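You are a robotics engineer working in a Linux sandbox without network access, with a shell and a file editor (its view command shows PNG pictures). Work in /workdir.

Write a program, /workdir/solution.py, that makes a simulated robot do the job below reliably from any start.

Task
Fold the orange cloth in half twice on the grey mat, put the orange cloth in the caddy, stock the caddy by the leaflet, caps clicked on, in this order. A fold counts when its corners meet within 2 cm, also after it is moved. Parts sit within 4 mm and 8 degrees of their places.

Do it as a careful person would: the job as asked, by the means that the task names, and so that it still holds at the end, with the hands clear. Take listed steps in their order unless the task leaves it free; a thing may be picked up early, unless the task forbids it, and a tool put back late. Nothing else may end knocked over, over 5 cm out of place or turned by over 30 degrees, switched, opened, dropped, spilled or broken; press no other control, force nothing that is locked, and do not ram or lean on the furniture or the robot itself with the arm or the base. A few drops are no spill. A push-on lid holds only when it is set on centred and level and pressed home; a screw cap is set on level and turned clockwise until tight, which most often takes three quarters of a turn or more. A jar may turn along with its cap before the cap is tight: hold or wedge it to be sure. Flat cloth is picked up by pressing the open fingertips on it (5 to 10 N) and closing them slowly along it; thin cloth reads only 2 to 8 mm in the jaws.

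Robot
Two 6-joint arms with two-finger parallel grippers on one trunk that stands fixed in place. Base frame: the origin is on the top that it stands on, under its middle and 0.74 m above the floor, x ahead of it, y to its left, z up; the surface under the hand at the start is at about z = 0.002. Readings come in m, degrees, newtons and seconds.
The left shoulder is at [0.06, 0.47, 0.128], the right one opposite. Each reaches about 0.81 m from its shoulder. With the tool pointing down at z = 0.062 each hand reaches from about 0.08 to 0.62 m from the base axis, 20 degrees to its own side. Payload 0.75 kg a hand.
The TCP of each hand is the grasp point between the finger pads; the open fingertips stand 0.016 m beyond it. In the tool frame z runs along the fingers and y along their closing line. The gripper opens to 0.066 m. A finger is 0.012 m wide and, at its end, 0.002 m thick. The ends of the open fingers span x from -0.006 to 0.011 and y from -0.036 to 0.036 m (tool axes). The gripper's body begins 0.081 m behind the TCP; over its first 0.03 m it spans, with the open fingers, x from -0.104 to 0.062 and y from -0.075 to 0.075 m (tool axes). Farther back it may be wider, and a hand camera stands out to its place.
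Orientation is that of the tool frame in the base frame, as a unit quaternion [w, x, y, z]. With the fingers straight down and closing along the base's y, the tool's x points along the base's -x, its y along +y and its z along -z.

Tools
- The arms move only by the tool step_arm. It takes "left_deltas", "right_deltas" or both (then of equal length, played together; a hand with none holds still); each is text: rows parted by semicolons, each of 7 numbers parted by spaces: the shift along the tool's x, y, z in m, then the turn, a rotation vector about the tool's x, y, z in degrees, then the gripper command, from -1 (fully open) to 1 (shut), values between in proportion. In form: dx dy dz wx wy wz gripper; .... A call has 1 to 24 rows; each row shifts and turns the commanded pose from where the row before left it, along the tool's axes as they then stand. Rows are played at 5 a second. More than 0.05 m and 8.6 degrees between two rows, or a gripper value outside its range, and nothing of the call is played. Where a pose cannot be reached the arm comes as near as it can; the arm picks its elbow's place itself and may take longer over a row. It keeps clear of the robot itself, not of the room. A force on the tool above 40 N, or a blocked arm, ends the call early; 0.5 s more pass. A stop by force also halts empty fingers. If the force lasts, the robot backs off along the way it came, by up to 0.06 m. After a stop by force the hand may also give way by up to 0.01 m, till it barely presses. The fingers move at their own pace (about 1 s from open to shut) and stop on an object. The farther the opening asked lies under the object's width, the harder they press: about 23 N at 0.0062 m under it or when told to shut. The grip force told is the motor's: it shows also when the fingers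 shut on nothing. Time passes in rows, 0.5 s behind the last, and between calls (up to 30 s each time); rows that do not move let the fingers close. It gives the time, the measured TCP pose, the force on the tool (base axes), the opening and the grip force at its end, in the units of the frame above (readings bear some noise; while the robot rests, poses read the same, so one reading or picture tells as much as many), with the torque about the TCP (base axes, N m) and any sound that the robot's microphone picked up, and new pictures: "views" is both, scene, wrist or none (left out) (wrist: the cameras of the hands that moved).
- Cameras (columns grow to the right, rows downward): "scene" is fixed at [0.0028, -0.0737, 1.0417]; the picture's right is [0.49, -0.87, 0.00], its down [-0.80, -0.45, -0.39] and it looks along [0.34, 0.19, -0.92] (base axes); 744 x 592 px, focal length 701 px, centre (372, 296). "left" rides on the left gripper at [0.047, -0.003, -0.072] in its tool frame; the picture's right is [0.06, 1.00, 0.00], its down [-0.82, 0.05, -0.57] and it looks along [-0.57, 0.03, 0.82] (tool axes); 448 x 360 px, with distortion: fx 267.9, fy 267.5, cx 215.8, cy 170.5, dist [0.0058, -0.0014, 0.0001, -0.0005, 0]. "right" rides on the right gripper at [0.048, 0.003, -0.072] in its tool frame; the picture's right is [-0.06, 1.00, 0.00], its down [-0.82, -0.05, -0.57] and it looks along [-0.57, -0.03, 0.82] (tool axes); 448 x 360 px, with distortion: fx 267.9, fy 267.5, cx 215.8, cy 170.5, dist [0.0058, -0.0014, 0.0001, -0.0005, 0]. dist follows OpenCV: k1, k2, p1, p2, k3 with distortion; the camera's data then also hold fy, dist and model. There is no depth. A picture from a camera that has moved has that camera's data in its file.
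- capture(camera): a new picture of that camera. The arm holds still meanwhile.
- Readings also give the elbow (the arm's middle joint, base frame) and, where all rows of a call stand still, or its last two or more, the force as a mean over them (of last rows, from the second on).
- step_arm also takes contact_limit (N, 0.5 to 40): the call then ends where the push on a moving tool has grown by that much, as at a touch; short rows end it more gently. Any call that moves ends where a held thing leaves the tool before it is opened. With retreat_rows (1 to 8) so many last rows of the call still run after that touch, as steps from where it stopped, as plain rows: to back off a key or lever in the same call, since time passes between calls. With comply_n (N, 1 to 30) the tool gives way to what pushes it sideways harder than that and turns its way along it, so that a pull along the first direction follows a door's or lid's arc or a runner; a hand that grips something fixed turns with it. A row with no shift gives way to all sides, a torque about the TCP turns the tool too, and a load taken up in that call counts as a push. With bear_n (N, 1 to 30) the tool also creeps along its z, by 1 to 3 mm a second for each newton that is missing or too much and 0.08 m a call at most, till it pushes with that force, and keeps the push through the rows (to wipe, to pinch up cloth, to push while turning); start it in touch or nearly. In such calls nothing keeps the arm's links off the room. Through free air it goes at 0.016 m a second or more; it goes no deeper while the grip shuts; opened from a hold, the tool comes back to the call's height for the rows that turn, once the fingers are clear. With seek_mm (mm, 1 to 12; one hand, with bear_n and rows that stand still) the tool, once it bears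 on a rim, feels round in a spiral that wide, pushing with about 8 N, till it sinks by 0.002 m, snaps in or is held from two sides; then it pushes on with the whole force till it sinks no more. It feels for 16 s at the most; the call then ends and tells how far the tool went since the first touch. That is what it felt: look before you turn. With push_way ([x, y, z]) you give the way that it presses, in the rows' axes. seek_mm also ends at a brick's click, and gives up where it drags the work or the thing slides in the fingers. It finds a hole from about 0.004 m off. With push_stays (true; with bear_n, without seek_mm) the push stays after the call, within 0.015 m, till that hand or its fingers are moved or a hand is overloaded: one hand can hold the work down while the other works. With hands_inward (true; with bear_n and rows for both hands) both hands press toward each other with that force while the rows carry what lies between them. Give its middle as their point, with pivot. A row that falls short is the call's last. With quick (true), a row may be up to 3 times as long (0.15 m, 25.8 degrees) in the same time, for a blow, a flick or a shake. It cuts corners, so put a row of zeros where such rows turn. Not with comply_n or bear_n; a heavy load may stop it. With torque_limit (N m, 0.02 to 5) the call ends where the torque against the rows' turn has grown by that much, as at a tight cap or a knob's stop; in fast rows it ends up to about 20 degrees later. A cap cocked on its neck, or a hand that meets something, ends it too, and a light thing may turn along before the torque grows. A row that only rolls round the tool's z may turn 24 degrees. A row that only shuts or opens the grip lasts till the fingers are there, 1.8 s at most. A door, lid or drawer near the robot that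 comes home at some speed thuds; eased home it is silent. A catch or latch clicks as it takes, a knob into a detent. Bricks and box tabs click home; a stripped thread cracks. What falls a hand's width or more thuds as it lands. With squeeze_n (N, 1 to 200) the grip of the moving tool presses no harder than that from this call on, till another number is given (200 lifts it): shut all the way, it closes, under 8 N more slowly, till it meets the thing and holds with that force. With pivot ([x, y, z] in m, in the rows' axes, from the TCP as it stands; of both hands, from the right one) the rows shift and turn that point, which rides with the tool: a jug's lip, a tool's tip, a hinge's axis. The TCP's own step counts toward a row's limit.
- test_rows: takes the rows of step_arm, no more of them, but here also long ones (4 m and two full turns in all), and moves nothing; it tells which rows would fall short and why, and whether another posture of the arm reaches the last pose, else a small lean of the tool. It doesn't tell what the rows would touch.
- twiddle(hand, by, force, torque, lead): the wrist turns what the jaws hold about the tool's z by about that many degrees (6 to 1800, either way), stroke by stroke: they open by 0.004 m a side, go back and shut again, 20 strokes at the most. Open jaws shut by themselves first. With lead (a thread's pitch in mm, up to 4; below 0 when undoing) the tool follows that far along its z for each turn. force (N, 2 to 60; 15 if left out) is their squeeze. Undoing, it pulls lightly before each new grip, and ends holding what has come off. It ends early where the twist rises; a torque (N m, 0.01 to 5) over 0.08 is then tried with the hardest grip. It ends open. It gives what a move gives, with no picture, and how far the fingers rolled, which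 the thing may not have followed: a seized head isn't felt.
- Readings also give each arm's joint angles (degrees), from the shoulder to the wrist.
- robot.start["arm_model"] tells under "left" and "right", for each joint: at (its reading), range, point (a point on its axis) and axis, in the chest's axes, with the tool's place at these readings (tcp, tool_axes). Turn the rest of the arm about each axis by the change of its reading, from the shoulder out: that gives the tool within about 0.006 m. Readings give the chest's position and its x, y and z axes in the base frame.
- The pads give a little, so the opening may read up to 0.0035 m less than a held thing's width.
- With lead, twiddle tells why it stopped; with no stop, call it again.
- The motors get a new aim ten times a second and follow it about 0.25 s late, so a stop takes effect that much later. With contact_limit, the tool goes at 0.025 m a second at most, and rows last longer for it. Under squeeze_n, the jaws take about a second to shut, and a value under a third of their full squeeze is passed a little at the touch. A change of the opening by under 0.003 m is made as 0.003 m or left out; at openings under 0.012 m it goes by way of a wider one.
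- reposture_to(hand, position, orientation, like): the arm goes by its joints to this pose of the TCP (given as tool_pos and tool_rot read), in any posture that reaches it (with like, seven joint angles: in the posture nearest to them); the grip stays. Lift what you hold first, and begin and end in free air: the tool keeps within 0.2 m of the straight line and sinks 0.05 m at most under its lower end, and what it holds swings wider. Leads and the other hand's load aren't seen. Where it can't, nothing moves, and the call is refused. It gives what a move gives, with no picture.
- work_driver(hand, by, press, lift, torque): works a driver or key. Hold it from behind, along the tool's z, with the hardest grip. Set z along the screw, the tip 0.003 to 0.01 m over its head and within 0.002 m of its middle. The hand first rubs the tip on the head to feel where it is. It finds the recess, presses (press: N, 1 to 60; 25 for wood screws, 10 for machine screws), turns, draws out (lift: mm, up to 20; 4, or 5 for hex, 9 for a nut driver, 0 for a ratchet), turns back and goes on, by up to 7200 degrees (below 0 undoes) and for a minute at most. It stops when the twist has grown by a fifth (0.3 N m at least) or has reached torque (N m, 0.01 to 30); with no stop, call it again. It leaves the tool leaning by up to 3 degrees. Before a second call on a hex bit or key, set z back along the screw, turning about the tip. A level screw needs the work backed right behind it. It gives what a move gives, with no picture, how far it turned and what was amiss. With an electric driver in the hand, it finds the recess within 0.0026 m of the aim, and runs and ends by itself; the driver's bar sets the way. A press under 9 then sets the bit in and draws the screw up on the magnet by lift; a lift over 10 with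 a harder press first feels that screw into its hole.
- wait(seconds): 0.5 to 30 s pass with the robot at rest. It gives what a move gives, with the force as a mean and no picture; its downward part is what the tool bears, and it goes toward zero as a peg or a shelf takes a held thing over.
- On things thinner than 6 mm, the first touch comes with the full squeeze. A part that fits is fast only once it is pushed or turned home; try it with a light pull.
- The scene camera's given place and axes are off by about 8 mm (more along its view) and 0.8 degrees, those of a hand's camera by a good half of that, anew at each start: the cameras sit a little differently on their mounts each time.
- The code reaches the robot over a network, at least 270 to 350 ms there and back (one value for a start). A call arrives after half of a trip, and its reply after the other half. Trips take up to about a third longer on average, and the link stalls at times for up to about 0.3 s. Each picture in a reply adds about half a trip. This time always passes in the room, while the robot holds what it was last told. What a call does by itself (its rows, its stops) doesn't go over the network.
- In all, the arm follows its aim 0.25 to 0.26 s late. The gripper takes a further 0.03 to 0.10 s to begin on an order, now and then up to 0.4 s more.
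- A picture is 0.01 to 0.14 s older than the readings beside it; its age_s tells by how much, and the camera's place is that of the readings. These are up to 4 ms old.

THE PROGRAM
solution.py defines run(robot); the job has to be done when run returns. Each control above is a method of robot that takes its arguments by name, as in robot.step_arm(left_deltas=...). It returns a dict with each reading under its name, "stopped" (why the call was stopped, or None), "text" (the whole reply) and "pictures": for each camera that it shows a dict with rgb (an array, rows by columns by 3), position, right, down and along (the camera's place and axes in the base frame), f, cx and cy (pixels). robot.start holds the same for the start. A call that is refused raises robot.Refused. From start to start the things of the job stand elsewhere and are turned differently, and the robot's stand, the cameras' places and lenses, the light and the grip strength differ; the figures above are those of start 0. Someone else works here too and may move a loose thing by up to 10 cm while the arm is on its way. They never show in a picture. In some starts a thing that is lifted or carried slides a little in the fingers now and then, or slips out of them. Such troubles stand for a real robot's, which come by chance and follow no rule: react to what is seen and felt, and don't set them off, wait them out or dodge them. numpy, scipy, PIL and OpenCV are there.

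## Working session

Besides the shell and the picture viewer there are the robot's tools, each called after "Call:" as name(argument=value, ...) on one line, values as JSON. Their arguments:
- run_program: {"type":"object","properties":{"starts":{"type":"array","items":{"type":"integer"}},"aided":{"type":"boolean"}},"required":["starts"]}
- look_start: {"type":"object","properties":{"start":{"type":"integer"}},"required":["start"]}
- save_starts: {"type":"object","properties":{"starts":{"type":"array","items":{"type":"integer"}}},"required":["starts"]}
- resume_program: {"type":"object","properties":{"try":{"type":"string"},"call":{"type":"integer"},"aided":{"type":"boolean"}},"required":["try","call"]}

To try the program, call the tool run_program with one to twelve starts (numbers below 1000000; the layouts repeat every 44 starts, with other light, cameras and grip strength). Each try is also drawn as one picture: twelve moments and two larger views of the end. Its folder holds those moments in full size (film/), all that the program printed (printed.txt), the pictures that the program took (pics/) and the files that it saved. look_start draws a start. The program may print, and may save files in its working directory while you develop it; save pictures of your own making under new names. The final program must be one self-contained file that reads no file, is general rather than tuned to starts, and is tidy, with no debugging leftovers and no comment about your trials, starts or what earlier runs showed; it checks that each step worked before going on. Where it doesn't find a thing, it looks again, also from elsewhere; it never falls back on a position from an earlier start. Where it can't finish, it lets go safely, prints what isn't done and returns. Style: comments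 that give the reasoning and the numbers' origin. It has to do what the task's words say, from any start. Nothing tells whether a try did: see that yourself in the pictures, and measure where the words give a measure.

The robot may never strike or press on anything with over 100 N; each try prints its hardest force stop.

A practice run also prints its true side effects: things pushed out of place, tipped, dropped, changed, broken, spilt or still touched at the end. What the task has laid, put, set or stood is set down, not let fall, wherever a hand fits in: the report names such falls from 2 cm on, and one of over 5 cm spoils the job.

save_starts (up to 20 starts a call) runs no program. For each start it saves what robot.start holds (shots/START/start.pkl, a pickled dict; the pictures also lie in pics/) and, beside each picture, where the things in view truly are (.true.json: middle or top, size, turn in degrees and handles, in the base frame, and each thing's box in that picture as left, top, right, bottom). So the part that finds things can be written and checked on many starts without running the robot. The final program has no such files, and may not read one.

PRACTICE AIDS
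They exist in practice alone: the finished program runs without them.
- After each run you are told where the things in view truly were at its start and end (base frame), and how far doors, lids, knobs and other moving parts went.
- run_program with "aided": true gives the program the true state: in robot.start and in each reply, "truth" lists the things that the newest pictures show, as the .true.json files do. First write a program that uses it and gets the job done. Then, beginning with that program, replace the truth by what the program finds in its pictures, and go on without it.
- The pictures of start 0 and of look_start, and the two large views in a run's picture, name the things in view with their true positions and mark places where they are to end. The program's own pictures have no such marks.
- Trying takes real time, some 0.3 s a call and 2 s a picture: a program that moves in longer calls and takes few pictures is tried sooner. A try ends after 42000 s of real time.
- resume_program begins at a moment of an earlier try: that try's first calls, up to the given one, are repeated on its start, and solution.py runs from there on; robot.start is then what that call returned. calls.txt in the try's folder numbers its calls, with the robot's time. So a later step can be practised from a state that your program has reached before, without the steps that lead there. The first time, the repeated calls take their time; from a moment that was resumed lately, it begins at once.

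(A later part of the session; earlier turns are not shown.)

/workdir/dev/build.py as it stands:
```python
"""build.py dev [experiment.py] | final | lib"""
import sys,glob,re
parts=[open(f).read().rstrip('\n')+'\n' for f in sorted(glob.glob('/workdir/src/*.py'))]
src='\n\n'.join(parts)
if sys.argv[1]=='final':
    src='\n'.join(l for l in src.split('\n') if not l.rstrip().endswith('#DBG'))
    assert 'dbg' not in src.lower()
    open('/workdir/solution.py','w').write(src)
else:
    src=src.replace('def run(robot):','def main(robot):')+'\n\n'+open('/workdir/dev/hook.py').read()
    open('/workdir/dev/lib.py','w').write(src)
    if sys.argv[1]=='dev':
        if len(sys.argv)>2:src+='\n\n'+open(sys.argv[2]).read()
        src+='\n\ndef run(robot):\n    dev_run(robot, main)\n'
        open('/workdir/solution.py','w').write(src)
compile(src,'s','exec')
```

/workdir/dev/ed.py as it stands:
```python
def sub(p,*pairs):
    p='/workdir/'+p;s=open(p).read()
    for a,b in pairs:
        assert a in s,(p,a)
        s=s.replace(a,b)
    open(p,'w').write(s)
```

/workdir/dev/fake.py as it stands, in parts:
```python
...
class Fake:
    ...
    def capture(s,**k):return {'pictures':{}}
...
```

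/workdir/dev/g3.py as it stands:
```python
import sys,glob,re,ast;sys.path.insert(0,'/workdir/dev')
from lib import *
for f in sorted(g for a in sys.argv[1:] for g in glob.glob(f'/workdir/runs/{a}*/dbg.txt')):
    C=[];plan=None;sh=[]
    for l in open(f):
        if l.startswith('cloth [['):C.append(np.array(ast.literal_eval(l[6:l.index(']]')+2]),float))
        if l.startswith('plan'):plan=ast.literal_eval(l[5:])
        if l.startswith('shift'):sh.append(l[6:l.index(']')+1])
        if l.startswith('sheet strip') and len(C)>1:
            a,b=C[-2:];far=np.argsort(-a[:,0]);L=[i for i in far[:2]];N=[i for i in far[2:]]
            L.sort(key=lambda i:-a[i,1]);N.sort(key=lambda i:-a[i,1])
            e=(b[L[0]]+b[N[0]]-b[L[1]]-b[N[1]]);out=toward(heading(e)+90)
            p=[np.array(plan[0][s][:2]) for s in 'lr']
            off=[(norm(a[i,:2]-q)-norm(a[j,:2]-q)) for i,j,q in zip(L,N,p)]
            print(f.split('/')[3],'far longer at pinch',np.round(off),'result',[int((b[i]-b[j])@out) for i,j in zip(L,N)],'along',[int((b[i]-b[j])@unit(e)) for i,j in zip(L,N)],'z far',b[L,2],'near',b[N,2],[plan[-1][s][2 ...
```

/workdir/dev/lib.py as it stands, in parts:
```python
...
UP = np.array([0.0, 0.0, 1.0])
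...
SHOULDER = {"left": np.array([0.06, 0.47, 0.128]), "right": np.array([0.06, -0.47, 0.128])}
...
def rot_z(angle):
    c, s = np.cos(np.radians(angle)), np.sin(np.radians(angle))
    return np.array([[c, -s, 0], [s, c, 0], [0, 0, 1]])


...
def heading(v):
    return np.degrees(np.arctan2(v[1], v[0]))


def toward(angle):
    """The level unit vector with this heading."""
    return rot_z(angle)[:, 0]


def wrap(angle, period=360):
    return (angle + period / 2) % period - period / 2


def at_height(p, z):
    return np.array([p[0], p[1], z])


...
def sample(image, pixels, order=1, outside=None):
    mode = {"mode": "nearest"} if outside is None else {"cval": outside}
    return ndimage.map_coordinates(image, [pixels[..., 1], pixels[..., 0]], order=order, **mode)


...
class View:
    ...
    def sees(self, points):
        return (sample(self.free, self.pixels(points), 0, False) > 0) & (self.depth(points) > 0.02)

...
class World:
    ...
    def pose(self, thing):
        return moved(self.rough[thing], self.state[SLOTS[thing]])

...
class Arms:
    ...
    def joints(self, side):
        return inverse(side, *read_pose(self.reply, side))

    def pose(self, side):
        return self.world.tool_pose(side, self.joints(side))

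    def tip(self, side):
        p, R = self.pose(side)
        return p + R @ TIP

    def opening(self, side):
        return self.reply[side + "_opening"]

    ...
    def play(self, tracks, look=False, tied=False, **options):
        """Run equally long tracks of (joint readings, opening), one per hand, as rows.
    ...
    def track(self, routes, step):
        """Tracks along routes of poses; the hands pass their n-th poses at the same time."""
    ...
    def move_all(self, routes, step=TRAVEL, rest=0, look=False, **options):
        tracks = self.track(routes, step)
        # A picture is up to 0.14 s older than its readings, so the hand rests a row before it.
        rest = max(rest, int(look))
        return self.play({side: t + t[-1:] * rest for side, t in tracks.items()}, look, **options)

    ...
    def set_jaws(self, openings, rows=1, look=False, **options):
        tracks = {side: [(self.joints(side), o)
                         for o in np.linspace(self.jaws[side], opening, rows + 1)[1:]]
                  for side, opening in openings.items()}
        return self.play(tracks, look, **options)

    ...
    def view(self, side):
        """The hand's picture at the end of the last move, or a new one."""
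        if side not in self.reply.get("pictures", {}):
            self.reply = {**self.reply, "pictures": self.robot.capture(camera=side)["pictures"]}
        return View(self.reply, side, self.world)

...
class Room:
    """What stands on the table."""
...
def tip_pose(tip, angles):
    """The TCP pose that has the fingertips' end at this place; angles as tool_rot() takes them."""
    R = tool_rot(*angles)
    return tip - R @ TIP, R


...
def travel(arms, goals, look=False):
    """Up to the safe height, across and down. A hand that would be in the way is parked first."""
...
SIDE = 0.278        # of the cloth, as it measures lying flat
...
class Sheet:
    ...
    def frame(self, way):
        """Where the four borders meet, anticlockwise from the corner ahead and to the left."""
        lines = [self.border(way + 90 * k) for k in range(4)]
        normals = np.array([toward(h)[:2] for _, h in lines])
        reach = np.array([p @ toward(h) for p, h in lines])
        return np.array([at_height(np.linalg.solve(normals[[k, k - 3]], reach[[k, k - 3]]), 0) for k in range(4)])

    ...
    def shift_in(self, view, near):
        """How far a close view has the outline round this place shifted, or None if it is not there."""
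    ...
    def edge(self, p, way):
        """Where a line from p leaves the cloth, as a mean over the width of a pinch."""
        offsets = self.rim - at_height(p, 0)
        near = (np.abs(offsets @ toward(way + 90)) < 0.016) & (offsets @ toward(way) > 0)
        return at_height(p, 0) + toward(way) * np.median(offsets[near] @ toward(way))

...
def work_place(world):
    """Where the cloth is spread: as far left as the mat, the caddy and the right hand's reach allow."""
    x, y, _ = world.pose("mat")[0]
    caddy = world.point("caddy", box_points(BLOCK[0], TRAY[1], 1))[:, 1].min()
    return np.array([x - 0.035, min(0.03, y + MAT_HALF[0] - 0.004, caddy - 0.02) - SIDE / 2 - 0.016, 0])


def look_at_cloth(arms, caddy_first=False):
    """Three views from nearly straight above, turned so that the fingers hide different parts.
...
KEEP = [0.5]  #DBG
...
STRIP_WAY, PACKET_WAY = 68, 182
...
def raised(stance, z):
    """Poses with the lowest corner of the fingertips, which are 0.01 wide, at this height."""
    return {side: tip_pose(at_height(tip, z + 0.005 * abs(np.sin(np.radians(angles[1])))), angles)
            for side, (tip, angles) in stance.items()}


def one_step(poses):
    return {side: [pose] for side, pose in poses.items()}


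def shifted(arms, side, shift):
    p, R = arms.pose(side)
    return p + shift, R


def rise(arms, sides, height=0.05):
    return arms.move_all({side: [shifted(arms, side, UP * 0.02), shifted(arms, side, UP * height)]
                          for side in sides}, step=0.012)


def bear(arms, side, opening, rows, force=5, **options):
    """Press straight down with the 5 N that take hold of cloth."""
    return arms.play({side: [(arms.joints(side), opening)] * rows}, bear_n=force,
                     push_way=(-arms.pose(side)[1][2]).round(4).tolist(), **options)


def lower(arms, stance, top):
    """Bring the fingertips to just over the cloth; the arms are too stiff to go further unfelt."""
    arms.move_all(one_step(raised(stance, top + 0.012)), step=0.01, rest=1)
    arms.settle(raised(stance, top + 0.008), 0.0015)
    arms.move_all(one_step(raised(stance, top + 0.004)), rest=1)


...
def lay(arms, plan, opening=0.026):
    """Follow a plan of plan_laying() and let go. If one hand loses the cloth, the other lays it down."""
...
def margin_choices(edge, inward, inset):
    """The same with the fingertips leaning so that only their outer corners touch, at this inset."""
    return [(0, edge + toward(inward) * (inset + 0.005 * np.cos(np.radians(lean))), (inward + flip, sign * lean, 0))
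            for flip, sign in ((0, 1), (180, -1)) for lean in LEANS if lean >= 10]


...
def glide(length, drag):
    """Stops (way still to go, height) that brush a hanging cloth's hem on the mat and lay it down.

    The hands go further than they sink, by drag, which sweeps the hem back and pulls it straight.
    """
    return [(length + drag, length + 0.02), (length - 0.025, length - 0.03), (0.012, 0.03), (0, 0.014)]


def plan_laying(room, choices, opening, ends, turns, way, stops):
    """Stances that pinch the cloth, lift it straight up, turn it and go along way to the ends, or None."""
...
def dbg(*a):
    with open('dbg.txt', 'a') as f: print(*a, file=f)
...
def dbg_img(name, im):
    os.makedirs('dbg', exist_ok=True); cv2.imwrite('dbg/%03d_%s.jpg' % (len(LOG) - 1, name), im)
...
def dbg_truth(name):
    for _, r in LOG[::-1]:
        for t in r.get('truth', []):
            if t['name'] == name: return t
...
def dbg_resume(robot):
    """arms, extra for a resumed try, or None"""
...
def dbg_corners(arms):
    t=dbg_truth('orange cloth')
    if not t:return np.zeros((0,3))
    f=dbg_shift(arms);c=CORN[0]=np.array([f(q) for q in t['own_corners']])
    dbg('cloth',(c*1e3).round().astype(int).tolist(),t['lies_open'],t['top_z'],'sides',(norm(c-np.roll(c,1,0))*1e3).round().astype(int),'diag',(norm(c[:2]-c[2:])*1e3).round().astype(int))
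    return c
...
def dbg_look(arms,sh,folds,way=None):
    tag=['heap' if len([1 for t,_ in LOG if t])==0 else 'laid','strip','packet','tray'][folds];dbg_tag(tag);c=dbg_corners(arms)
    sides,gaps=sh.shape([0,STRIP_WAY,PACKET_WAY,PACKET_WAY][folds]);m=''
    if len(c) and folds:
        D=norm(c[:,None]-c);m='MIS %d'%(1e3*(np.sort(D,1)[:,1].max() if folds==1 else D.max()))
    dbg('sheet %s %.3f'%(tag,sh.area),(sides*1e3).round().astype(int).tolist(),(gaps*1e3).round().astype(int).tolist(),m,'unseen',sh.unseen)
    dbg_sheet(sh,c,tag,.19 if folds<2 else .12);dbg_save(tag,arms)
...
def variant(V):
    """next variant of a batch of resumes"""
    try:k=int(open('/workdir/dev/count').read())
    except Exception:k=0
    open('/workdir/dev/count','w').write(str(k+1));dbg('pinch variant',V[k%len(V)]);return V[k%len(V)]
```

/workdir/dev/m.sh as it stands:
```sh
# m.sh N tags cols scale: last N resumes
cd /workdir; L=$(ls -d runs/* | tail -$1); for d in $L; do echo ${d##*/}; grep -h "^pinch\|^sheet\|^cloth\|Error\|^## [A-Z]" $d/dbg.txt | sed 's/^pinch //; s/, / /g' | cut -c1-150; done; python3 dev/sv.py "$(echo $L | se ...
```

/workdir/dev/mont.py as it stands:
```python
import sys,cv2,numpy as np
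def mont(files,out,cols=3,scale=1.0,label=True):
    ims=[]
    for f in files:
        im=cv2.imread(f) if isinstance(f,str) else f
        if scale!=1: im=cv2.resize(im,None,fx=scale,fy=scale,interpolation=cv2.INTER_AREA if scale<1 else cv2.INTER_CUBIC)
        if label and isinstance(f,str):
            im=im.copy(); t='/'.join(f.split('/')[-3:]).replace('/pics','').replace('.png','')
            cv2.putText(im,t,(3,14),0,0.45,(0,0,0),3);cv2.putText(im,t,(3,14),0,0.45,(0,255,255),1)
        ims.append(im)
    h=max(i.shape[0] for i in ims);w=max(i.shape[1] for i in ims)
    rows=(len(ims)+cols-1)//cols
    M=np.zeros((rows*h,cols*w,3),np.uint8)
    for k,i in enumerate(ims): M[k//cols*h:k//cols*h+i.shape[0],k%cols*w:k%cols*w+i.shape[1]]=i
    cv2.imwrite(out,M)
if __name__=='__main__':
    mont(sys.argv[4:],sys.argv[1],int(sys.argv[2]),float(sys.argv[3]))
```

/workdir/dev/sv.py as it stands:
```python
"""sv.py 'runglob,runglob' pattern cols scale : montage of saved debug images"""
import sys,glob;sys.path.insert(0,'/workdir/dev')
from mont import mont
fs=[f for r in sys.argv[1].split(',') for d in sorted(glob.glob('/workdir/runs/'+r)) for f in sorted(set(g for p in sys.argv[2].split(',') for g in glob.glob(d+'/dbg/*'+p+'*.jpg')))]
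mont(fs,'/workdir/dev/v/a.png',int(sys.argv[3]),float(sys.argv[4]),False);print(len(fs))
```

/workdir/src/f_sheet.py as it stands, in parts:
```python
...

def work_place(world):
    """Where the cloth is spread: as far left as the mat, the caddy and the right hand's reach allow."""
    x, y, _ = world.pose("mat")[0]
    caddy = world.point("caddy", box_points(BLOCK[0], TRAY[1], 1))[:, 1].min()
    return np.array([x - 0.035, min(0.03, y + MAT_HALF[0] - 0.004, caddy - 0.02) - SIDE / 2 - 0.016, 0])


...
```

Call:
resume_program(try="031_start4", call=95, aided=true)

```text
start 4: the program ran to its end; ended at 384 s after 30 calls; force stops 0; side effects: none; picture: runs/053_start4/film.png
truly, at the start (base frame, m): orange cloth middle [0.421, -0.167, 0.018], its own corners [[0.313, -0.2, 0.003], [0.39, -0.211, 0.003], [0.505, -0.234, 0.003], [0.436, -0.023, 0.004]], 40% lying open; grey mat top [0.375, -0.145, 0.002], turned -90.0 degrees; caddy top [0.446, 0.2, 0.004], turned -90.0 degrees; white spray bottle middle [0.431, 0.341, 0.048], turned -5.0 degrees; red air blower middle [0.281, 0.462, 0.059], turned -89.0 degrees; yellow swab tube middle [0.182, 0.332, 0.039], turned 141.0 degrees; green putty pot middle [0.23, 0.213, 0.022], turned 122.0 degrees; blue bottle cap middle [0.486, 0.443, 0.015], turned 138.0 degrees; black tube cap middle [0.367, 0.422, 0.009], turned -102.0 degrees; green pot lid middle [0.192, 0.132, 0.008], turned 8.0 degrees; teal cleaning caddy middle [0.415, 0.2, 0.017], turned -90.0 degrees; leaflet middle [0.644, 0.285, 0.133], turned -90.0 degrees
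truly, at the end (base frame, m): orange cloth middle [0.298, -0.071, 0.008], its own corners [[0.351, -0.133, 0.009], [0.375, -0.136, 0.007], [0.376, -0.144, 0.004], [0.318, -0.153, 0.003]], 28% lying open; grey mat top [0.375, -0.145, 0.002], turned -90.0 degrees; caddy top [0.446, 0.2, 0.004], turned -90.0 degrees; white spray bottle middle [0.431, 0.341, 0.048], turned -5.0 degrees; red air blower middle [0.281, 0.462, 0.059], turned -89.0 degrees; yellow swab tube middle [0.182, 0.332, 0.039], turned 141.0 degrees; green putty pot middle [0.23, 0.213, 0.022], turned 122.0 degrees; blue bottle cap middle [0.486, 0.443, 0.015], turned 138.0 degrees; black tube cap middle [0.367, 0.422, 0.009], turned -102.0 degrees; green pot lid middle [0.192, 0.132, 0.008], turned 8.0 degrees; teal cleaning caddy middle [0.415, 0.2, 0.017], turned -90.0 degrees; leaflet middle [0.644, 0.285, 0.133], turned -90.0 degrees; yellow data lead middle [0.33, -0.453, 0.002]; red data lead middle [0.233, -0.453, 0.002]; blue data lead middle [0.427, -0.453, 0.002]
```

```bash
cd /workdir; bash dev/m.sh 3 S_ 9 0.33
```

```text
051_start4
variant {'INS': 0.026 'RZ': 0.012}
dragged uvz [[-4 98 6] [0 119 5] [4 -120 3] [1 -98 5]] [[389 9 21] [346 -90 63]] 0.002 0.0439
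hung uvz [[-9 17 61] [-12 18 37] [12 -18 39] [9 -17 66]] [[390 8 150] [345 -93 157]] 0.002 0.0037
cloth [[350 -135 9] [373 -132 6] [365 -152 4] [336 -151 3]] 0.28 0.028 sides [21 23 22 29] diag [23 41]
sheet packet 0.298 [175 165 137 140] [10 13 10 9] MIS 41 unseen 0
052_start4
variant {'INS': 0.008 'OPL': 0.036 'RZ': 0.012}
dragged uvz [[-7 100 7] [-6 111 5] [9 -111 3] [4 -100 5]] [[393 24 19] [347 -92 63]] 0.002 0.0439
hung uvz [[-4 7 70] [-9 4 53] [8 -3 35] [5 -7 51]] [[394 23 149] [345 -91 157]] 0.002 0.0037
cloth [[347 -142 10] [358 -139 9] [372 -153 4] [354 -153 3]] 0.28 0.023 sides [15 11 20 18] diag [28 16]
sheet packet 0.293 [160 159 148 140] [11 4 18 2] MIS 27 unseen 0
053_start4
variant {'INS': 0.036 'OPL': 0.036 'RZ': 0.012}
dragged uvz [[-4 104 7] [4 127 5] [1 -135 3] [-1 -96 5]] [[385 -1 22] [347 -93 64]] 0.002 0.0439
hung uvz [[-3 7 49] [-1 3 20] [0 -3 17] [4 -7 69]] [[384 -2 151] [346 -93 156]] 0.002 0.0027
cloth [[364 -131 9] [388 -134 7] [389 -142 4] [331 -152 3]] 0.28 0.03 sides [39 24  9 59] diag [28 60]
sheet packet 0.299 [165 151 144 157] [22 3 7 11] MIS 59 unseen 0
9
```

View /workdir/dev/v/a.png

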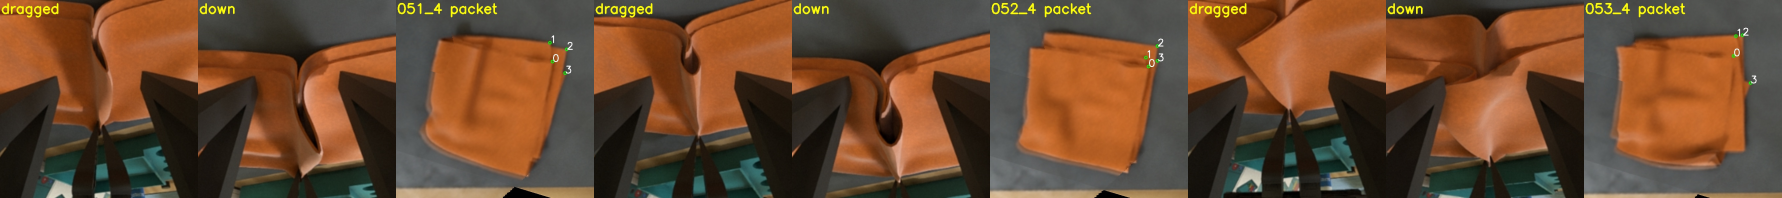

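```bash
cd /workdir; grep -h "^cloth\|^sheet\|^pinch\|^leg\|^plan" runs/035*/dbg.txt | cut -c1-200; python3 dev/g3.py 031 | cut -c1-150
```

```text
cloth [[179, -279, 1], [453, -257, 3], [434, 21, 5], [157, -5, 1]] 1.0 0.007 sides [275 275 279 278] diag [394 389]
plan [{'l': [286, -1, -86, 0, 0], 'r': [305, -259, 94, 0, 0]}, {'l': [286, -1, -86, 10, 0], 'r': [305, -259, 94, 0, 0]}, {'l': [183, -152, -22, 20, -30], 'r': [422, -249, 158, 0, 0]}, {'l': [211, -82,
pinch left 0.0024
pinch right 0.002
cloth [[464, -180, 6], [453, -196, 6], [194, -95, 4], [206, -75, 5]] 0.54 0.013 sides [278  19 278  22] diag [283 275]
sheet strip 0.562 [153, 286, 149, 283] [1, 7, 5, 2] MIS 22 unseen 44
plan [{'l': [385, -21, -113, 30, 0], 'r': [334, -143, -113, -10, 0]}, {'l': [385, -21, -113, 25, 15], 'r': [334, -143, -113, 0, 0]}, {'l': [460, 8, -88, 30, 15], 'r': [464, -124, -88, 0, 15]}, {'l': [
pinch left 0.0031
pinch right 0.0024
leg 0 [[421, -173, 5], [415, -195, 6], [195, -104, 4], [211, -84, 5]] [[383, -20, 40], [332, -147, 34]]
leg 1 [[341, -125, 32], [329, -161, 40], [316, -160, 13], [314, -127, 18]] [[384, -21, 153], [333, -145, 153]]
leg 2 [[468, -100, 34], [472, -137, 41], [446, -142, 12], [438, -108, 15]] [[459, 9, 155], [462, -126, 153]]
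leg 3 [[421, -100, 5], [416, -139, 9], [433, -142, 3], [414, -111, 3]] [[364, 5, 104], [369, -130, 102]]
leg 4 [[371, -100, 10], [365, -139, 7], [388, -137, 3], [378, -109, 3]] [[263, 3, 29], [266, -133, 24]]
leg 5 [[364, -102, 9], [356, -141, 7], [379, -141, 3], [377, -109, 3]] [[255, 2, 15], [255, -131, 11]]
cloth [[377, -100, 9], [369, -139, 7], [392, -139, 3], [390, -107, 3]] 0.28 0.026 sides [16 40 23 32] diag [42 38]
sheet packet 0.303 [149, 161, 150, 150] [1, 4, 6, 4] MIS 42 unseen 0
031_start1 far longer at pinch [ 9. 12.] result [-6, 0] along [0, -1] z far [3. 3.] near [ 7. 18.] [[-22, 0, 0], [158, 0, -15]] ['[0.1 0.2]', '[-0.1  
031_start1 far longer at pinch [4. 8.] result [-19, -7] along [-17, 0] z far [7. 7.] near [ 3. 10.] [[-22, 0, 0], [158, 0, -15]] ['[0.1 0.4]', '[-0.8 
031_start13 far longer at pinch [4. 9.] result [5, -10] along [-16, -13] z far [3. 3.] near [12.  3.] [[-22, 0, 0], [158, 0, -15]] ['[-0.1 -0.7]', '[0
031_start13 far longer at pinch [ 7. 16.] result [-10, -14] along [-5, -11] z far [10.  3.] near [13. 11.] [[-22, 0, 0], [158, 0, -15]] ['[-0.  -0.9]'
031_start14 far longer at pinch [10. 13.] result [-1, -18] along [-1, -8] z far [3. 4.] near [11.  3.] [[-22, 5, 0], [158, 0, 0]] ['[-0.1  1. ]', '[0.
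031_start14 far longer at pinch [1. 8.] result [-14, -6] along [-6, 1] z far [7. 4.] near [ 3. 10.] [[-22, 5, 0], [158, 0, 0]] ['[-0.2 -0. ]', '[0.1 1
031_start2 far longer at pinch [ 6. 10.] result [-7, -10] along [0, -3] z far [8. 6.] near [9. 3.] [[-22, 0, 0], [158, 0, -15]] ['[-0.1 -0.1]', '[0.1 
031_start2 far longer at pinch [10.  2.] result [-5, -19] along [0, 10] z far [ 4. 15.] near [ 4. 14.] [[-22, 0, 0], [158, 0, -15]] ['[0.  0.1]', '[-0
031_start4 far longer at pinch [7. 7.] result [-7, -6] along [4, 4] z far [3. 4.] near [4. 5.] [[-22, 0, 0], [158, 0, -15]] ['[-0.   0.1]', '[-0.1  1.
031_start4 far longer at pinch [9. 5.] result [-6, -11] along [4, 4] z far [ 6. 11.] near [7. 7.] [[-22, 0, 0], [158, 0, -15]] ['[-0.1 -0.3]', '[-0.1 
031_start6 far longer at pinch [7. 9.] result [-7, -5] along [7, 4] z far [3. 3.] near [12.  5.] [[-22, 0, 0], [158, 0, -15]] ['[ 0.3 -1.1]', '[-0.5  
```

```bash
cd /workdir; cat > dev/x25.py <<'E'
def snap(arms,name,side='right'):
    im=cv2.resize(np.ascontiguousarray(arms.view(side).rgb[0:300,70:370,::-1]),(600,600),interpolation=cv2.INTER_CUBIC);cv2.putText(im,name,(3,40),0,1.4,(0,255,255),3);dbg_img('S_t',im)
def rel(arms,tag,u,o=[]):
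    arms.robot.capture(camera='scene');c=np.array(dbg_truth('orange cloth')['own_corners']);v=np.cross(UP,u);o+=[c[1:3].mean(0)];o=o[0]
    dbg('pinch',tag,'uvz',(np.c_[(c-o)@u,(c-o)@v,c[:,2]]*1e3).round().astype(int).tolist(),[(np.r_[(arms.tip(s)-o)@u,(arms.tip(s)-o)@v,arms.tip(s)[2]]*1e3).round().astype(int).tolist() for s in SHOULDER],arms.opening('left'),arms.opening('right'))
def drag(arms,side,way,far,pre):
    t0=arms.tip(side);op=arms.jaws[side]
    for k in range(5):
        left=far-(arms.tip(side)-t0)@way
        if left<.002:break
        tr=arms.track({side:[shifted(arms,side,way*(left+.004))]},.005)[side]
        arms.play({side:[(arms.joints(side),op)]*pre*(k==0)+tr+tr[-1:]},bear_n=2,push_way=(-arms.pose(side)[1][2]).round(4).tolist());dbg('drag',((arms.tip(side)-t0)*1e3).round(1))
def main(robot):
    globals().update(variant(VARS))
    arms,e=dbg_resume(robot);room=Room(arms.world);KEEP[0]=1;op=.032
    sh=look_at_cloth(arms);q=sh.frame(STRIP_WAY);o,c=(q[1]+q[2])/2,(q[0]+q[3])/2;out=heading(o-c);u=toward(out)
    eo=at_height(sh.edge(o-u*.05,out),.005);ec=at_height(sh.edge(c+u*.05,out+180),.005)
    ch={'left':margin_choices(ec+u*PULL,out,.007),'right':[x for x in margin_choices(eo+u*PULL,out+180,.012) if abs(wrap(x[2][0]-out))>90]}
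    line=ch['left'][0][1]-ch['right'][0][1];turn=wrap(PACKET_WAY+90-heading(line),180);mid=work_place(room.world)+[-.1,.06,0]
    ends={s:mid+g*rot_z(turn)@line/2 for s,g in zip(SHOULDER,(1,-1))}
    plan=plan_laying(room,ch,op,ends,dict.fromkeys(SHOULDER,turn),PACKET_WAY,glide(SIDE/2,.07));st=plan[0]
    (lt,la),(rt,ra)=st['left'],st['right'];arms.jaws.update(left=op,right=op);L={'left':(lt+u*(.025-PULL),la)};R={'right':(rt-u*PULL,ra)}
    travel(arms,raised({**L,**R},.055));rel(arms,'start',u)
    lower(arms,L,.007)
    if PINCHED:
        bear(arms,'left',op,5,squeeze_n=200);bear(arms,'left',0,1,squeeze_n=20);arms.move_all(one_step(raised(L,.011)),tied=True)
        arms.move_all(one_step(raised({'left':(L['left'][0]-u*.022,la)},.011)),step=.006,rest=1,tied=True)
    else:drag(arms,'left',-u,.02,4)
    rel(arms,'back',u);snap(arms,'back')
    sh.rim=sh.rim-u*.007;s=sh.shift_in(arms.view('right'),rt);dbg('pinch shift',s@u);R={'right':(R['right'][0]+s,ra)}
    lower(arms,R,.003);bear(arms,'right',op,5,squeeze_n=200);snap(arms,'down');bear(arms,'right',0,1,squeeze_n=20);rel(arms,'shut',u)
    if PINCHED:arms.move_all(one_step(raised({'left':(L['left'][0]-u*.014,la)},.011)),step=.006,rest=1,tied=True);arms.set_jaws({'left':.026},rows=2)
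    else:drag(arms,'left',u,.004,0)
    rise(arms,['left'],.05);snap(arms,'left off');rel(arms,'off',u)
    arms.move_all(one_step(raised(R,.012)),tied=True);arms.move_all(one_step(raised({'right':(rt+s,ra)},.025)),step=.006,rest=1,tied=True);snap(arms,'pulled');rel(arms,'pulled',u)
    arms.jaws['left']=.04;arms.move_all(one_step(raised({'left':(lt,la)},.05)),look=True);snap(arms,'L hover','left')
    lower(arms,{'left':(lt,la)},.005);bear(arms,'left',.04,5,squeeze_n=200);snap(arms,'L down','left');bear(arms,'left',0,1,squeeze_n=20)
    arms.move_all(one_step(raised(st,.05)),step=.008,tied=True)
    arms.move_all({s:[tip_pose(*p)] for s,p in plan[1].items()},step=.015,rest=2,tied=True);rel(arms,'hung',u);snap(arms,'hung')
    lay(arms,plan)
    sh=look_at_cloth(arms);dbg_look(arms,sh,2)
PULL=.025;PINCHED=0
VARS=[{},dict(PINCHED=1)]
E
rm -f dev/count; python3 dev/build.py dev dev/x25.py
```

```text
(no output)
```

Call:
resume_program(try="031_start4", call=95, aided=true)

```text
start 4: the program ran to its end; ended at 404 s after 48 calls; force stops 0; side effects: none; picture: runs/054_start4/film.png
truly, at the start (base frame, m): orange cloth middle [0.421, -0.167, 0.018], its own corners [[0.313, -0.2, 0.003], [0.39, -0.211, 0.003], [0.505, -0.234, 0.003], [0.436, -0.023, 0.004]], 40% lying open; grey mat top [0.375, -0.145, 0.002], turned -90.0 degrees; caddy top [0.446, 0.2, 0.004], turned -90.0 degrees; white spray bottle middle [0.431, 0.341, 0.048], turned -5.0 degrees; red air blower middle [0.281, 0.462, 0.059], turned -89.0 degrees; yellow swab tube middle [0.182, 0.332, 0.039], turned 141.0 degrees; green putty pot middle [0.23, 0.213, 0.022], turned 122.0 degrees; blue bottle cap middle [0.486, 0.443, 0.015], turned 138.0 degrees; black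 tube cap middle [0.367, 0.422, 0.009], turned -102.0 degrees; green pot lid middle [0.192, 0.132, 0.008], turned 8.0 degrees; teal cleaning caddy middle [0.415, 0.2, 0.017], turned -90.0 degrees; leaflet middle [0.644, 0.285, 0.133], turned -90.0 degrees
truly, at the end (base frame, m): orange cloth middle [0.287, -0.046, 0.009], its own corners [[0.358, -0.104, 0.01], [0.366, -0.109, 0.007], [0.358, -0.104, 0.003], [0.36, -0.073, 0.003]], 26% lying open; grey mat top [0.375, -0.145, 0.002], turned -90.0 degrees; caddy top [0.446, 0.2, 0.004], turned -90.0 degrees; white spray bottle middle [0.431, 0.341, 0.048], turned -5.0 degrees; red air blower middle [0.281, 0.462, 0.059], turned -89.0 degrees; yellow swab tube middle [0.182, 0.332, 0.039], turned 141.0 degrees; green putty pot middle [0.23, 0.213, 0.022], turned 122.0 degrees; blue bottle cap middle [0.486, 0.443, 0.015], turned 138.0 degrees; black tube cap middle [0.367, 0.422, 0.009], turned -102.0 degrees; green pot lid middle [0.192, 0.132, 0.008], turned 8.0 degrees; teal cleaning caddy middle [0.415, 0.2, 0.017], turned -90.0 degrees; leaflet middle [0.644, 0.285, 0.133], turned -90.0 degrees; yellow data lead middle [0.33, -0.453, 0.002]; red data lead middle [0.233, -0.453, 0.002]; blue data lead middle [0.427, -0.453, 0.002]
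```

Call:
resume_program(try="031_start4", call=95, aided=true)

```text
start 4: the program ran to its end; ended at 411 s after 50 calls; force stops 0; side effects: none; picture: runs/055_start4/film.png
truly, at the start (base frame, m): orange cloth middle [0.421, -0.167, 0.018], its own corners [[0.313, -0.2, 0.003], [0.39, -0.211, 0.003], [0.505, -0.234, 0.003], [0.436, -0.023, 0.004]], 40% lying open; grey mat top [0.375, -0.145, 0.002], turned -90.0 degrees; caddy top [0.446, 0.2, 0.004], turned -90.0 degrees; white spray bottle middle [0.431, 0.341, 0.048], turned -5.0 degrees; red air blower middle [0.281, 0.462, 0.059], turned -89.0 degrees; yellow swab tube middle [0.182, 0.332, 0.039], turned 141.0 degrees; green putty pot middle [0.23, 0.213, 0.022], turned 122.0 degrees; blue bottle cap middle [0.486, 0.443, 0.015], turned 138.0 degrees; black tube cap middle [0.367, 0.422, 0.009], turned -102.0 degrees; green pot lid middle [0.192, 0.132, 0.008], turned 8.0 degrees; teal cleaning caddy middle [0.415, 0.2, 0.017], turned -90.0 degrees; leaflet middle [0.644, 0.285, 0.133], turned -90.0 degrees
truly, at the end (base frame, m): orange cloth middle [0.287, -0.058, 0.008], its own corners [[0.35, -0.125, 0.009], [0.37, -0.113, 0.006], [0.366, -0.113, 0.003], [0.339, -0.121, 0.003]], 27% lying open; grey mat top [0.375, -0.145, 0.002], turned -90.0 degrees; caddy top [0.446, 0.2, 0.004], turned -90.0 degrees; white spray bottle middle [0.431, 0.341, 0.048], turned -5.0 degrees; red air blower middle [0.281, 0.462, 0.059], turned -89.0 degrees; yellow swab tube middle [0.182, 0.332, 0.039], turned 141.0 degrees; green putty pot middle [0.23, 0.213, 0.022], turned 122.0 degrees; blue bottle cap middle [0.486, 0.443, 0.015], turned 138.0 degrees; black tube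 cap middle [0.367, 0.422, 0.009], turned -102.0 degrees; green pot lid middle [0.192, 0.132, 0.008], turned 8.0 degrees; teal cleaning caddy middle [0.415, 0.2, 0.017], turned -90.0 degrees; leaflet middle [0.644, 0.285, 0.133], turned -90.0 degrees; yellow data lead middle [0.33, -0.453, 0.002]; red data lead middle [0.233, -0.453, 0.002]; blue data lead middle [0.427, -0.453, 0.002]
```

```bash
cd /workdir; bash dev/m.sh 2 S_ 8 0.38; grep -h ^drag runs/054*/dbg.txt
```

```text
054_start4
variant {}
start uvz [[4 144 5] [-2 139 4] [2 -139 3] [10 -135 4]] [[-104 14 58] [-10 13 57]] 0.0316 0.032
back uvz [[-5 133 8] [-2 139 6] [2 -139 3] [-14 -136 5]] [[-128 12 10] [-10 13 55]] 0.032 0.032
shift -0.0007380070810452429
shut uvz [[-2 125 7] [4 130 6] [13 -122 3] [-5 -123 5]] [[-129 12 10] [-13 15 6]] 0.0316 0.0024
off uvz [[-1 126 6] [4 130 6] [13 -122 3] [-5 -123 5]] [[-126 13 52] [-13 15 6]] 0.0316 0.0024
pulled uvz [[14 120 6] [18 124 6] [23 -126 3] [6 -124 5]] [[-125 13 57] [13 11 24]] 0.0316 0.002
hung uvz [[8 17 37] [13 16 26] [14 -20 27] [-24 -33 21]] [[-102 8 150] [12 10 153]] 0.0034 0.002
cloth [[371 -102 10] [379 -107 7] [371 -102 3] [373 -71 3]] 0.26 0.037 sides [32 10 10 31] diag [ 7 37]
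sheet packet 0.274 [148 167 139 140] [7 5 24 6] MIS 36 unseen 0
055_start4
variant {'PINCHED': 1}
start uvz [[5 144 5] [-2 139 4] [2 -139 3] [10 -135 4]] [[-103 15 63] [-10 15 56]] 0.0316 0.032
back uvz [[-1 122 7] [-3 139 5] [-2 -138 3] [0 -118 5]] [[-122 10 10] [-9 15 54]] 0.002 0.032
shift -0.0005949455022024114
shut uvz [[8 107 6] [5 128 5] [8 -125 3] [9 -99 4]] [[-125 11 11] [-13 14 6]] 0.0017 0.0031
off uvz [[10 107 6] [5 128 5] [8 -125 3] [9 -99 4]] [[-120 9 48] [-13 14 6]] 0.0258 0.0031
pulled uvz [[27 104 6] [17 125 5] [21 -124 3] [26 -101 5]] [[-119 10 50] [14 12 24]] 0.0258 0.0031
hung uvz [[27 21 50] [16 19 26] [18 -12 24] [21 -11 47]] [[-106 14 150] [11 13 153]] 0.0031 0.0031
cloth [[363 -123 9] [383 -111 6] [379 -111 3] [352 -119 3]] 0.27 0.034 sides [13 24  5 28] diag [21 32]
sheet packet 0.290 [170 148 142 145] [13 11 4 9] MIS 32 unseen 0
16
drag [ 2.4 12.3 -2.3]
drag [ 8.1 21.6 -2.2]
drag [ 2.4 -2.6  0.1]
drag [ 3.3 -4.9 -0.1]
```

View /workdir/dev/v/a.png

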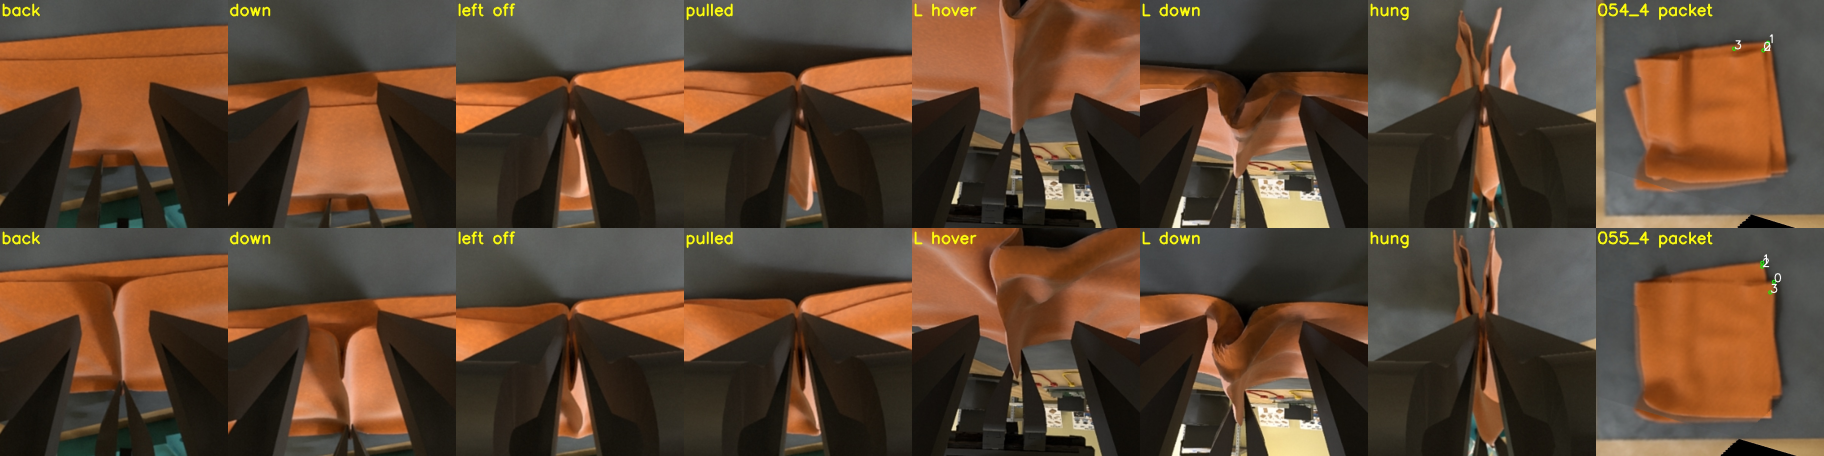

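```bash
cd /workdir; sed -n '/^class View/,/^class Map/p' src/b_view.py | head -130; ls runs/054_start4/pics | head -30 | tr '\n' ' '; sed -n 1,44p dev/replay.py | head -30
```

```text
class View:
    """A hand camera's picture with the best estimate of where it was taken."""

    def __init__(self, reply, side, world):
        picture = reply["pictures"][side]
        self.side, self.world, self.rgb = side, world, picture["rgb"]
        self.shape = self.rgb.shape[:2]
        self.opening = reply[side + "_opening"]
        p, R = read_pose(reply, side)
        self.joints = inverse(side, p, R)
        axes = np.array([picture["right"], picture["down"], picture["along"]]).T
        self.given_mount = R.T @ (picture["position"] - p), R.T @ axes
        self.given_focal = np.array([picture["f"], picture.get("fy", picture["f"])])
        self.centre = np.array([picture["cx"], picture["cy"]]) - 0.5
        self.radial = picture.get("dist", [0.0])[0]
        self.play = np.zeros(6)     # what the arm's model misses in this one posture
        self.covered = np.zeros(self.shape, bool)   # by parts, which hide the caddy's edges
        self.smooth = cv2.GaussianBlur(self.rgb.astype(np.float32), (0, 0), 0.7) + 4
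        world.mounts.setdefault(side, self.given_mount)
        self.balance()
        self.place()

    def balance(self):
        cast = self.world.casts.get(self.side, np.zeros(2))
        image = self.smooth * np.exp([-cast[0], 0, -cast[1]]).astype(np.float32)
        red, green, blue = np.moveaxis(image, 2, 0)
        level = image.mean(axis=2)
        self.light = np.log(level)
        self.red, self.blue = np.log(red / green), np.log(blue / green)
        # Differences instead of ratios keep a blurred edge in its place.
        self.tealness, self.warmth = (green - red) / level, (red - blue) / level
        wood = (np.abs(self.red - WOOD[0]) < 0.12) & (np.abs(self.blue - WOOD[1]) < 0.15)
        self.table_light = np.median(self.light[wood] if wood.mean() > 0.02 else self.light)

    def place(self):
        """Take up the newest calibration."""
        self.tool = self.world.tool_pose(self.side, self.joints, self.play)
        self.at, self.axes = self.world.camera_pose(self.side, self.tool)
        self.focal = self.given_focal * (1 + self.world.arm(self.side)[FOCAL] / 100)
        mask = np.zeros(self.shape, np.uint8)
        for sign in (-1, 1):
            near, far, outer, inner = finger_lines(self.opening, sign)
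            # The last two corners take in the bulge at the finger's root.
            corners = [near, far, far + inner * 0.085, near + outer * 0.055,
                       near + outer * 0.046 + [0.005, 0, 0], near + outer * 0.046 + [0.005, sign * 0.05, 0],
                       near + outer * 0.07 + [-0.03, sign * 0.05, 0]]
            outline = self.pixels(self.from_tool(np.array(corners)))
            cv2.fillConvexPoly(mask, cv2.convexHull(np.round(outline).astype(np.int32)), 1)
        self.free = ~grow(mask, 3)

    def from_tool(self, points):
        return self.tool[0] + points @ self.tool[1].T

    def for_arm(self, point):
        """Where the arm has to aim, from about this posture, to meet a point seen here."""
        p, R = self.world.tool_pose(self.side, self.joints)
        return p + R @ ((point - self.tool[0]) @ self.tool[1])

    def depth(self, points):
        return (points - self.at) @ self.axes[:, 2]

    def pixels(self, points):
        local = (points - self.at) @ self.axes
        flat = local[..., :2] / np.maximum(local[..., 2:], 0.005)
        bulge = 1 + self.radial * np.minimum((flat ** 2).sum(-1, keepdims=True), 2)
        return flat * bulge * self.focal + self.centre

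    def rays(self, pixels):
        flat = (np.asarray(pixels, float) - self.centre) / self.focal
        flat = flat / (1 + self.radial * (flat ** 2).sum(-1, keepdims=True))
        return np.concatenate([flat, np.ones_like(flat[..., :1])], axis=-1) @ self.axes.T

    def on_plane(self, pixels, z):
        rays = self.rays(pixels)
        return self.at + rays * (z - self.at[2]) / np.minimum(rays[..., 2:], -1e-3)

    def sees(self, points):
        return (sample(self.free, self.pixels(points), 0, False) > 0) & (self.depth(points) > 0.02)

    def find_edges(self, points, along, outward, image, span, least, free=None):
        """Search across predicted edges for where the image falls most steeply going outward.

        Gives the indices of the points with such a fall, its pixels and the pixel normals.
        """
        start = self.pixels(points)
        tangent = unit(self.pixels(points + along * 1e-3) - start)
        normal = tangent[:, ::-1] * [1, -1]
        normal *= np.sign(((self.pixels(points + outward * 1e-3) - start) * normal).sum(1))[:, None]
        steps = np.arange(-span - 2, span + 2.1, 0.5)
        line = start[:, None] + steps[None, :, None] * normal[:, None]
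        profile = np.mean([sample(image, line + k * tangent[:, None]) for k in (-1.5, 0, 1.5)], 0)
        steps, fall = steps[2:-2], profile[:, :-4] - profile[:, 4:]
        fall = fall * sample(self.free if free is None else free, line[:, 2:-2], 0, False)
        peak = np.argmax(fall * (1 - 0.3 * np.abs(steps) / span), 1).clip(1, len(steps) - 2)
        before, top, after = (fall[np.arange(len(points)), peak + k] for k in (-1, 0, 1))
        shift = 0.25 * (before - after) / np.minimum(before - 2 * top + after, -1e-6)
        found = start + (steps[peak] + shift.clip(-0.5, 0.5))[:, None] * normal
        good = np.flatnonzero((top > least) & (before > 0) & (after > 0) & (self.depth(points) > 0.02))
        return good, found[good], normal[good]

    def slopes(self, points, normals):
        """How far the points' pixels move along the normals for a m of their own motion."""
        local = (points - self.at) @ self.axes
        scaled = normals * self.focal / local[:, 2:]
        along = -(scaled * local[:, :2]).sum(1, keepdims=True) / local[:, 2:]
        return np.hstack([scaled, along]) @ self.axes.T

    def teal(self):
        return (self.red < -0.3) & (self.blue > -0.42) & (self.blue < 0.1 - 0.1 * self.red)

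    def grey(self):
        return (np.abs(self.red) < 0.15) & (np.abs(self.blue) < 0.25)

    def orange(self):
        return (self.red > 0.2 - 0.36 * self.blue) & (self.blue < -0.2) & (self.red < -1.5 * self.blue)


def moved(pose, change):
    """A pose shifted by change[:3] (mm) and turned by change[3:] about its own origin."""
    return pose[0] + change[:3] * 1e-3, rot(change[3:]) @ pose[1]


def difference(pose, other):
    return np.r_[(pose[0] - other[0]) * 1e3, rotvec(pose[1] @ other[1].T)]


# What is unknown about an arm, with its likely size (mm, degrees, degrees per N m, per cent).
# The tool is some mm and 2 to 6 degrees off its reading and the camera about 5 mm and 0.4 degrees
# off its given mount; these terms explain that to about 1 mm and 0.15 degrees, the PLAY.
ZEROS, SAG, STAND, MOUNT, FOCAL = slice(0, 6), slice(6, 12), slice(12, 18), slice(18, 24), 24
127_right.json 127_right.png 128_left.json 128_left.png 128_right.json 128_right.png 129_right.json 129_right.png 133_scene.json 133_scene.png 139_scene.json 139_scene.png 140_right.json 140_right.png 145_right.json 145_right.png 147_scene.json 147_scene.png 151_right.json 151_right.png 152_scene.json 152_scene.png 155_right.json 155_right.png 156_scene.json 156_scene.png 157_left.json 157_left.png 162_left.json 162_left.png import sys;sys.path.insert(0,'/workdir/dev')
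from lib import *
import lib
from logv import load,rundir
from mont import mont
lib.dbg_move=lambda *a:None
lib.dbg=lambda *a:print(*a)
class Replay:
    Refused=Exception
    def __init__(s,run):
        s.log=load(run);s.start=s.log[0][1];s.i=0
    def __getattr__(s,n):
        def f(**k):
            s.i+=1;return s.log[s.i][1]
        return f
def draw(v,things=('mat','caddy'),scale=1):
    im=cv2.resize(np.ascontiguousarray(v.rgb[...,::-1]),None,fx=scale,fy=scale,interpolation=cv2.INTER_CUBIC)
    w=v.world
    for t,es in(('mat',[MAT_EDGES]),('caddy',[CADDY_EDGES,RIM_EDGES])):
        if t not in things or t not in w.rough:continue
        for e in es:
            P=w.point(t,e.at)
            for p in v.pixels(P)[v.depth(P)>.02]:
                cv2.circle(im,tuple(np.clip((p+.5)*scale-.5,-1e4,1e4).round().astype(int).tolist()),1,(0,0,255),-1)
    return im
def offline_survey(run,last=None):
    log=load(run);w=World()
    allv=[]
    for i,(t,r) in enumerate(log):
        if i==0 or (t not in('','survey')):continue
```

```bash
cd /workdir; python3 - <<'E'
import sys;sys.path.insert(0,'dev')
from ed import sub
sub('src/f_sheet.py',
("def work_place(world):",'''def hems_in(view, near, outward):
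    """How far out from a place the outline lies, and the hem of a layer on top that ends short of it.

    Seen from outside, that hem is a thin dark line. Both may run a little askew.
    """
    out, along = np.arange(-0.035, 0.025, 0.00025), np.arange(-0.035, 0.036, 0.001)[:, None]
    falls, lines = [], []
    for slope in np.arange(-0.2, 0.21, 0.02):
        points = near + (out + slope * along)[..., None] * toward(outward) + along[..., None] * toward(outward + 90)
        seen, pixels = view.sees(points), view.pixels(points)
        tealness, light = ((sample(image, pixels) * seen).sum(0) / np.maximum(seen.sum(0), 1) for image in (view.tealness, view.light))
        enough = ndimage.minimum_filter1d(seen.sum(0), 13) > 20
        falls.append((np.roll(tealness, -4) - np.roll(tealness, 4)) * enough)
        lines.append((np.minimum(np.roll(light, -5), np.roll(light, 5)) - light) * enough)
    outline = out[6 + np.argmax(np.max(falls, 0)[6:-6])]
    darkness = np.max(lines, 0) * (out < outline - 0.003) * (out > max(out[6], outline - 0.028))
    dbg("hems %.1f %.1f %.3f" % (outline * 1e3, out[darkness.argmax()] * 1e3, darkness.max()), np.sort(darkness[np.abs(out - out[darkness.argmax()]) > .003])[-1].round(3))  #DBG
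    return outline, out[darkness.argmax()] if darkness.max() > 0.02 else outline


def work_place(world):'''))
sub('dev/x25.py',
("arms.jaws.update(left=op,right=op)","arms.jaws.update(left=.066,right=op)"),
("sh.rim=sh.rim-u*.007;s=sh.shift_in(arms.view('right'),rt);dbg('pinch shift',s@u);R={'right':(R['right'][0]+s,ra)}",
 "a,b=hems_in(arms.view('right'),at_height(eo,.004),out);dbg('pinch hems',a,b);s=u*(b+OUTER+.012);R={'right':(R['right'][0]+s,ra)}"),
("drag(arms,'left',-u,.02,4)","drag(arms,'left',-u,BACK,4)"),
("PULL=.025;PINCHED=0","PULL=.025;PINCHED=0;OUTER=.003;BACK=.018"),
("VARS=[{},dict(PINCHED=1)]","VARS=[{},dict(OUTER=.001,PULL=.04)]"),
("(lt+u*(.025-PULL),la)","(lt+u*(.03-PULL),la)"),
)
E
rm -f dev/count; python3 dev/build.py dev dev/x25.py
```

```text
(no output)
```

Call:
resume_program(try="031_start4", call=95, aided=true)

```text
start 4: the program ran to its end; ended at 408 s after 52 calls; force stops 1, the hardest at 80 N; side effects: none; picture: runs/056_start4/film.png
truly, at the start (base frame, m): orange cloth middle [0.421, -0.167, 0.018], its own corners [[0.313, -0.2, 0.003], [0.39, -0.211, 0.003], [0.505, -0.234, 0.003], [0.436, -0.023, 0.004]], 40% lying open; grey mat top [0.375, -0.145, 0.002], turned -90.0 degrees; caddy top [0.446, 0.2, 0.004], turned -90.0 degrees; white spray bottle middle [0.431, 0.341, 0.048], turned -5.0 degrees; red air blower middle [0.281, 0.462, 0.059], turned -89.0 degrees; yellow swab tube middle [0.182, 0.332, 0.039], turned 141.0 degrees; green putty pot middle [0.23, 0.213, 0.022], turned 122.0 degrees; blue bottle cap middle [0.486, 0.443, 0.015], turned 138.0 degrees; black tube cap middle [0.367, 0.422, 0.009], turned -102.0 degrees; green pot lid middle [0.192, 0.132, 0.008], turned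 8.0 degrees; teal cleaning caddy middle [0.415, 0.2, 0.017], turned -90.0 degrees; leaflet middle [0.644, 0.285, 0.133], turned -90.0 degrees
truly, at the end (base frame, m): orange cloth middle [0.315, -0.023, 0.01], its own corners [[0.369, -0.11, 0.008], [0.407, 0.032, 0.019], [0.365, -0.007, 0.003], [0.366, -0.128, 0.008]], 34% lying open; grey mat top [0.375, -0.145, 0.002], turned -90.0 degrees; caddy top [0.446, 0.2, 0.004], turned -90.0 degrees; white spray bottle middle [0.431, 0.341, 0.048], turned -5.0 degrees; red air blower middle [0.281, 0.462, 0.059], turned -89.0 degrees; yellow swab tube middle [0.182, 0.332, 0.039], turned 141.0 degrees; green putty pot middle [0.23, 0.213, 0.022], turned 122.0 degrees; blue bottle cap middle [0.486, 0.443, 0.015], turned 138.0 degrees; black tube cap middle [0.367, 0.422, 0.009], turned -102.0 degrees; green pot lid middle [0.192, 0.132, 0.008], turned 8.0 degrees; teal cleaning caddy middle [0.415, 0.2, 0.017], turned -90.0 degrees; leaflet middle [0.644, 0.285, 0.133], turned -90.0 degrees; yellow data lead middle [0.33, -0.453, 0.002]; red data lead middle [0.233, -0.453, 0.002]; blue data lead middle [0.427, -0.453, 0.002]
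```

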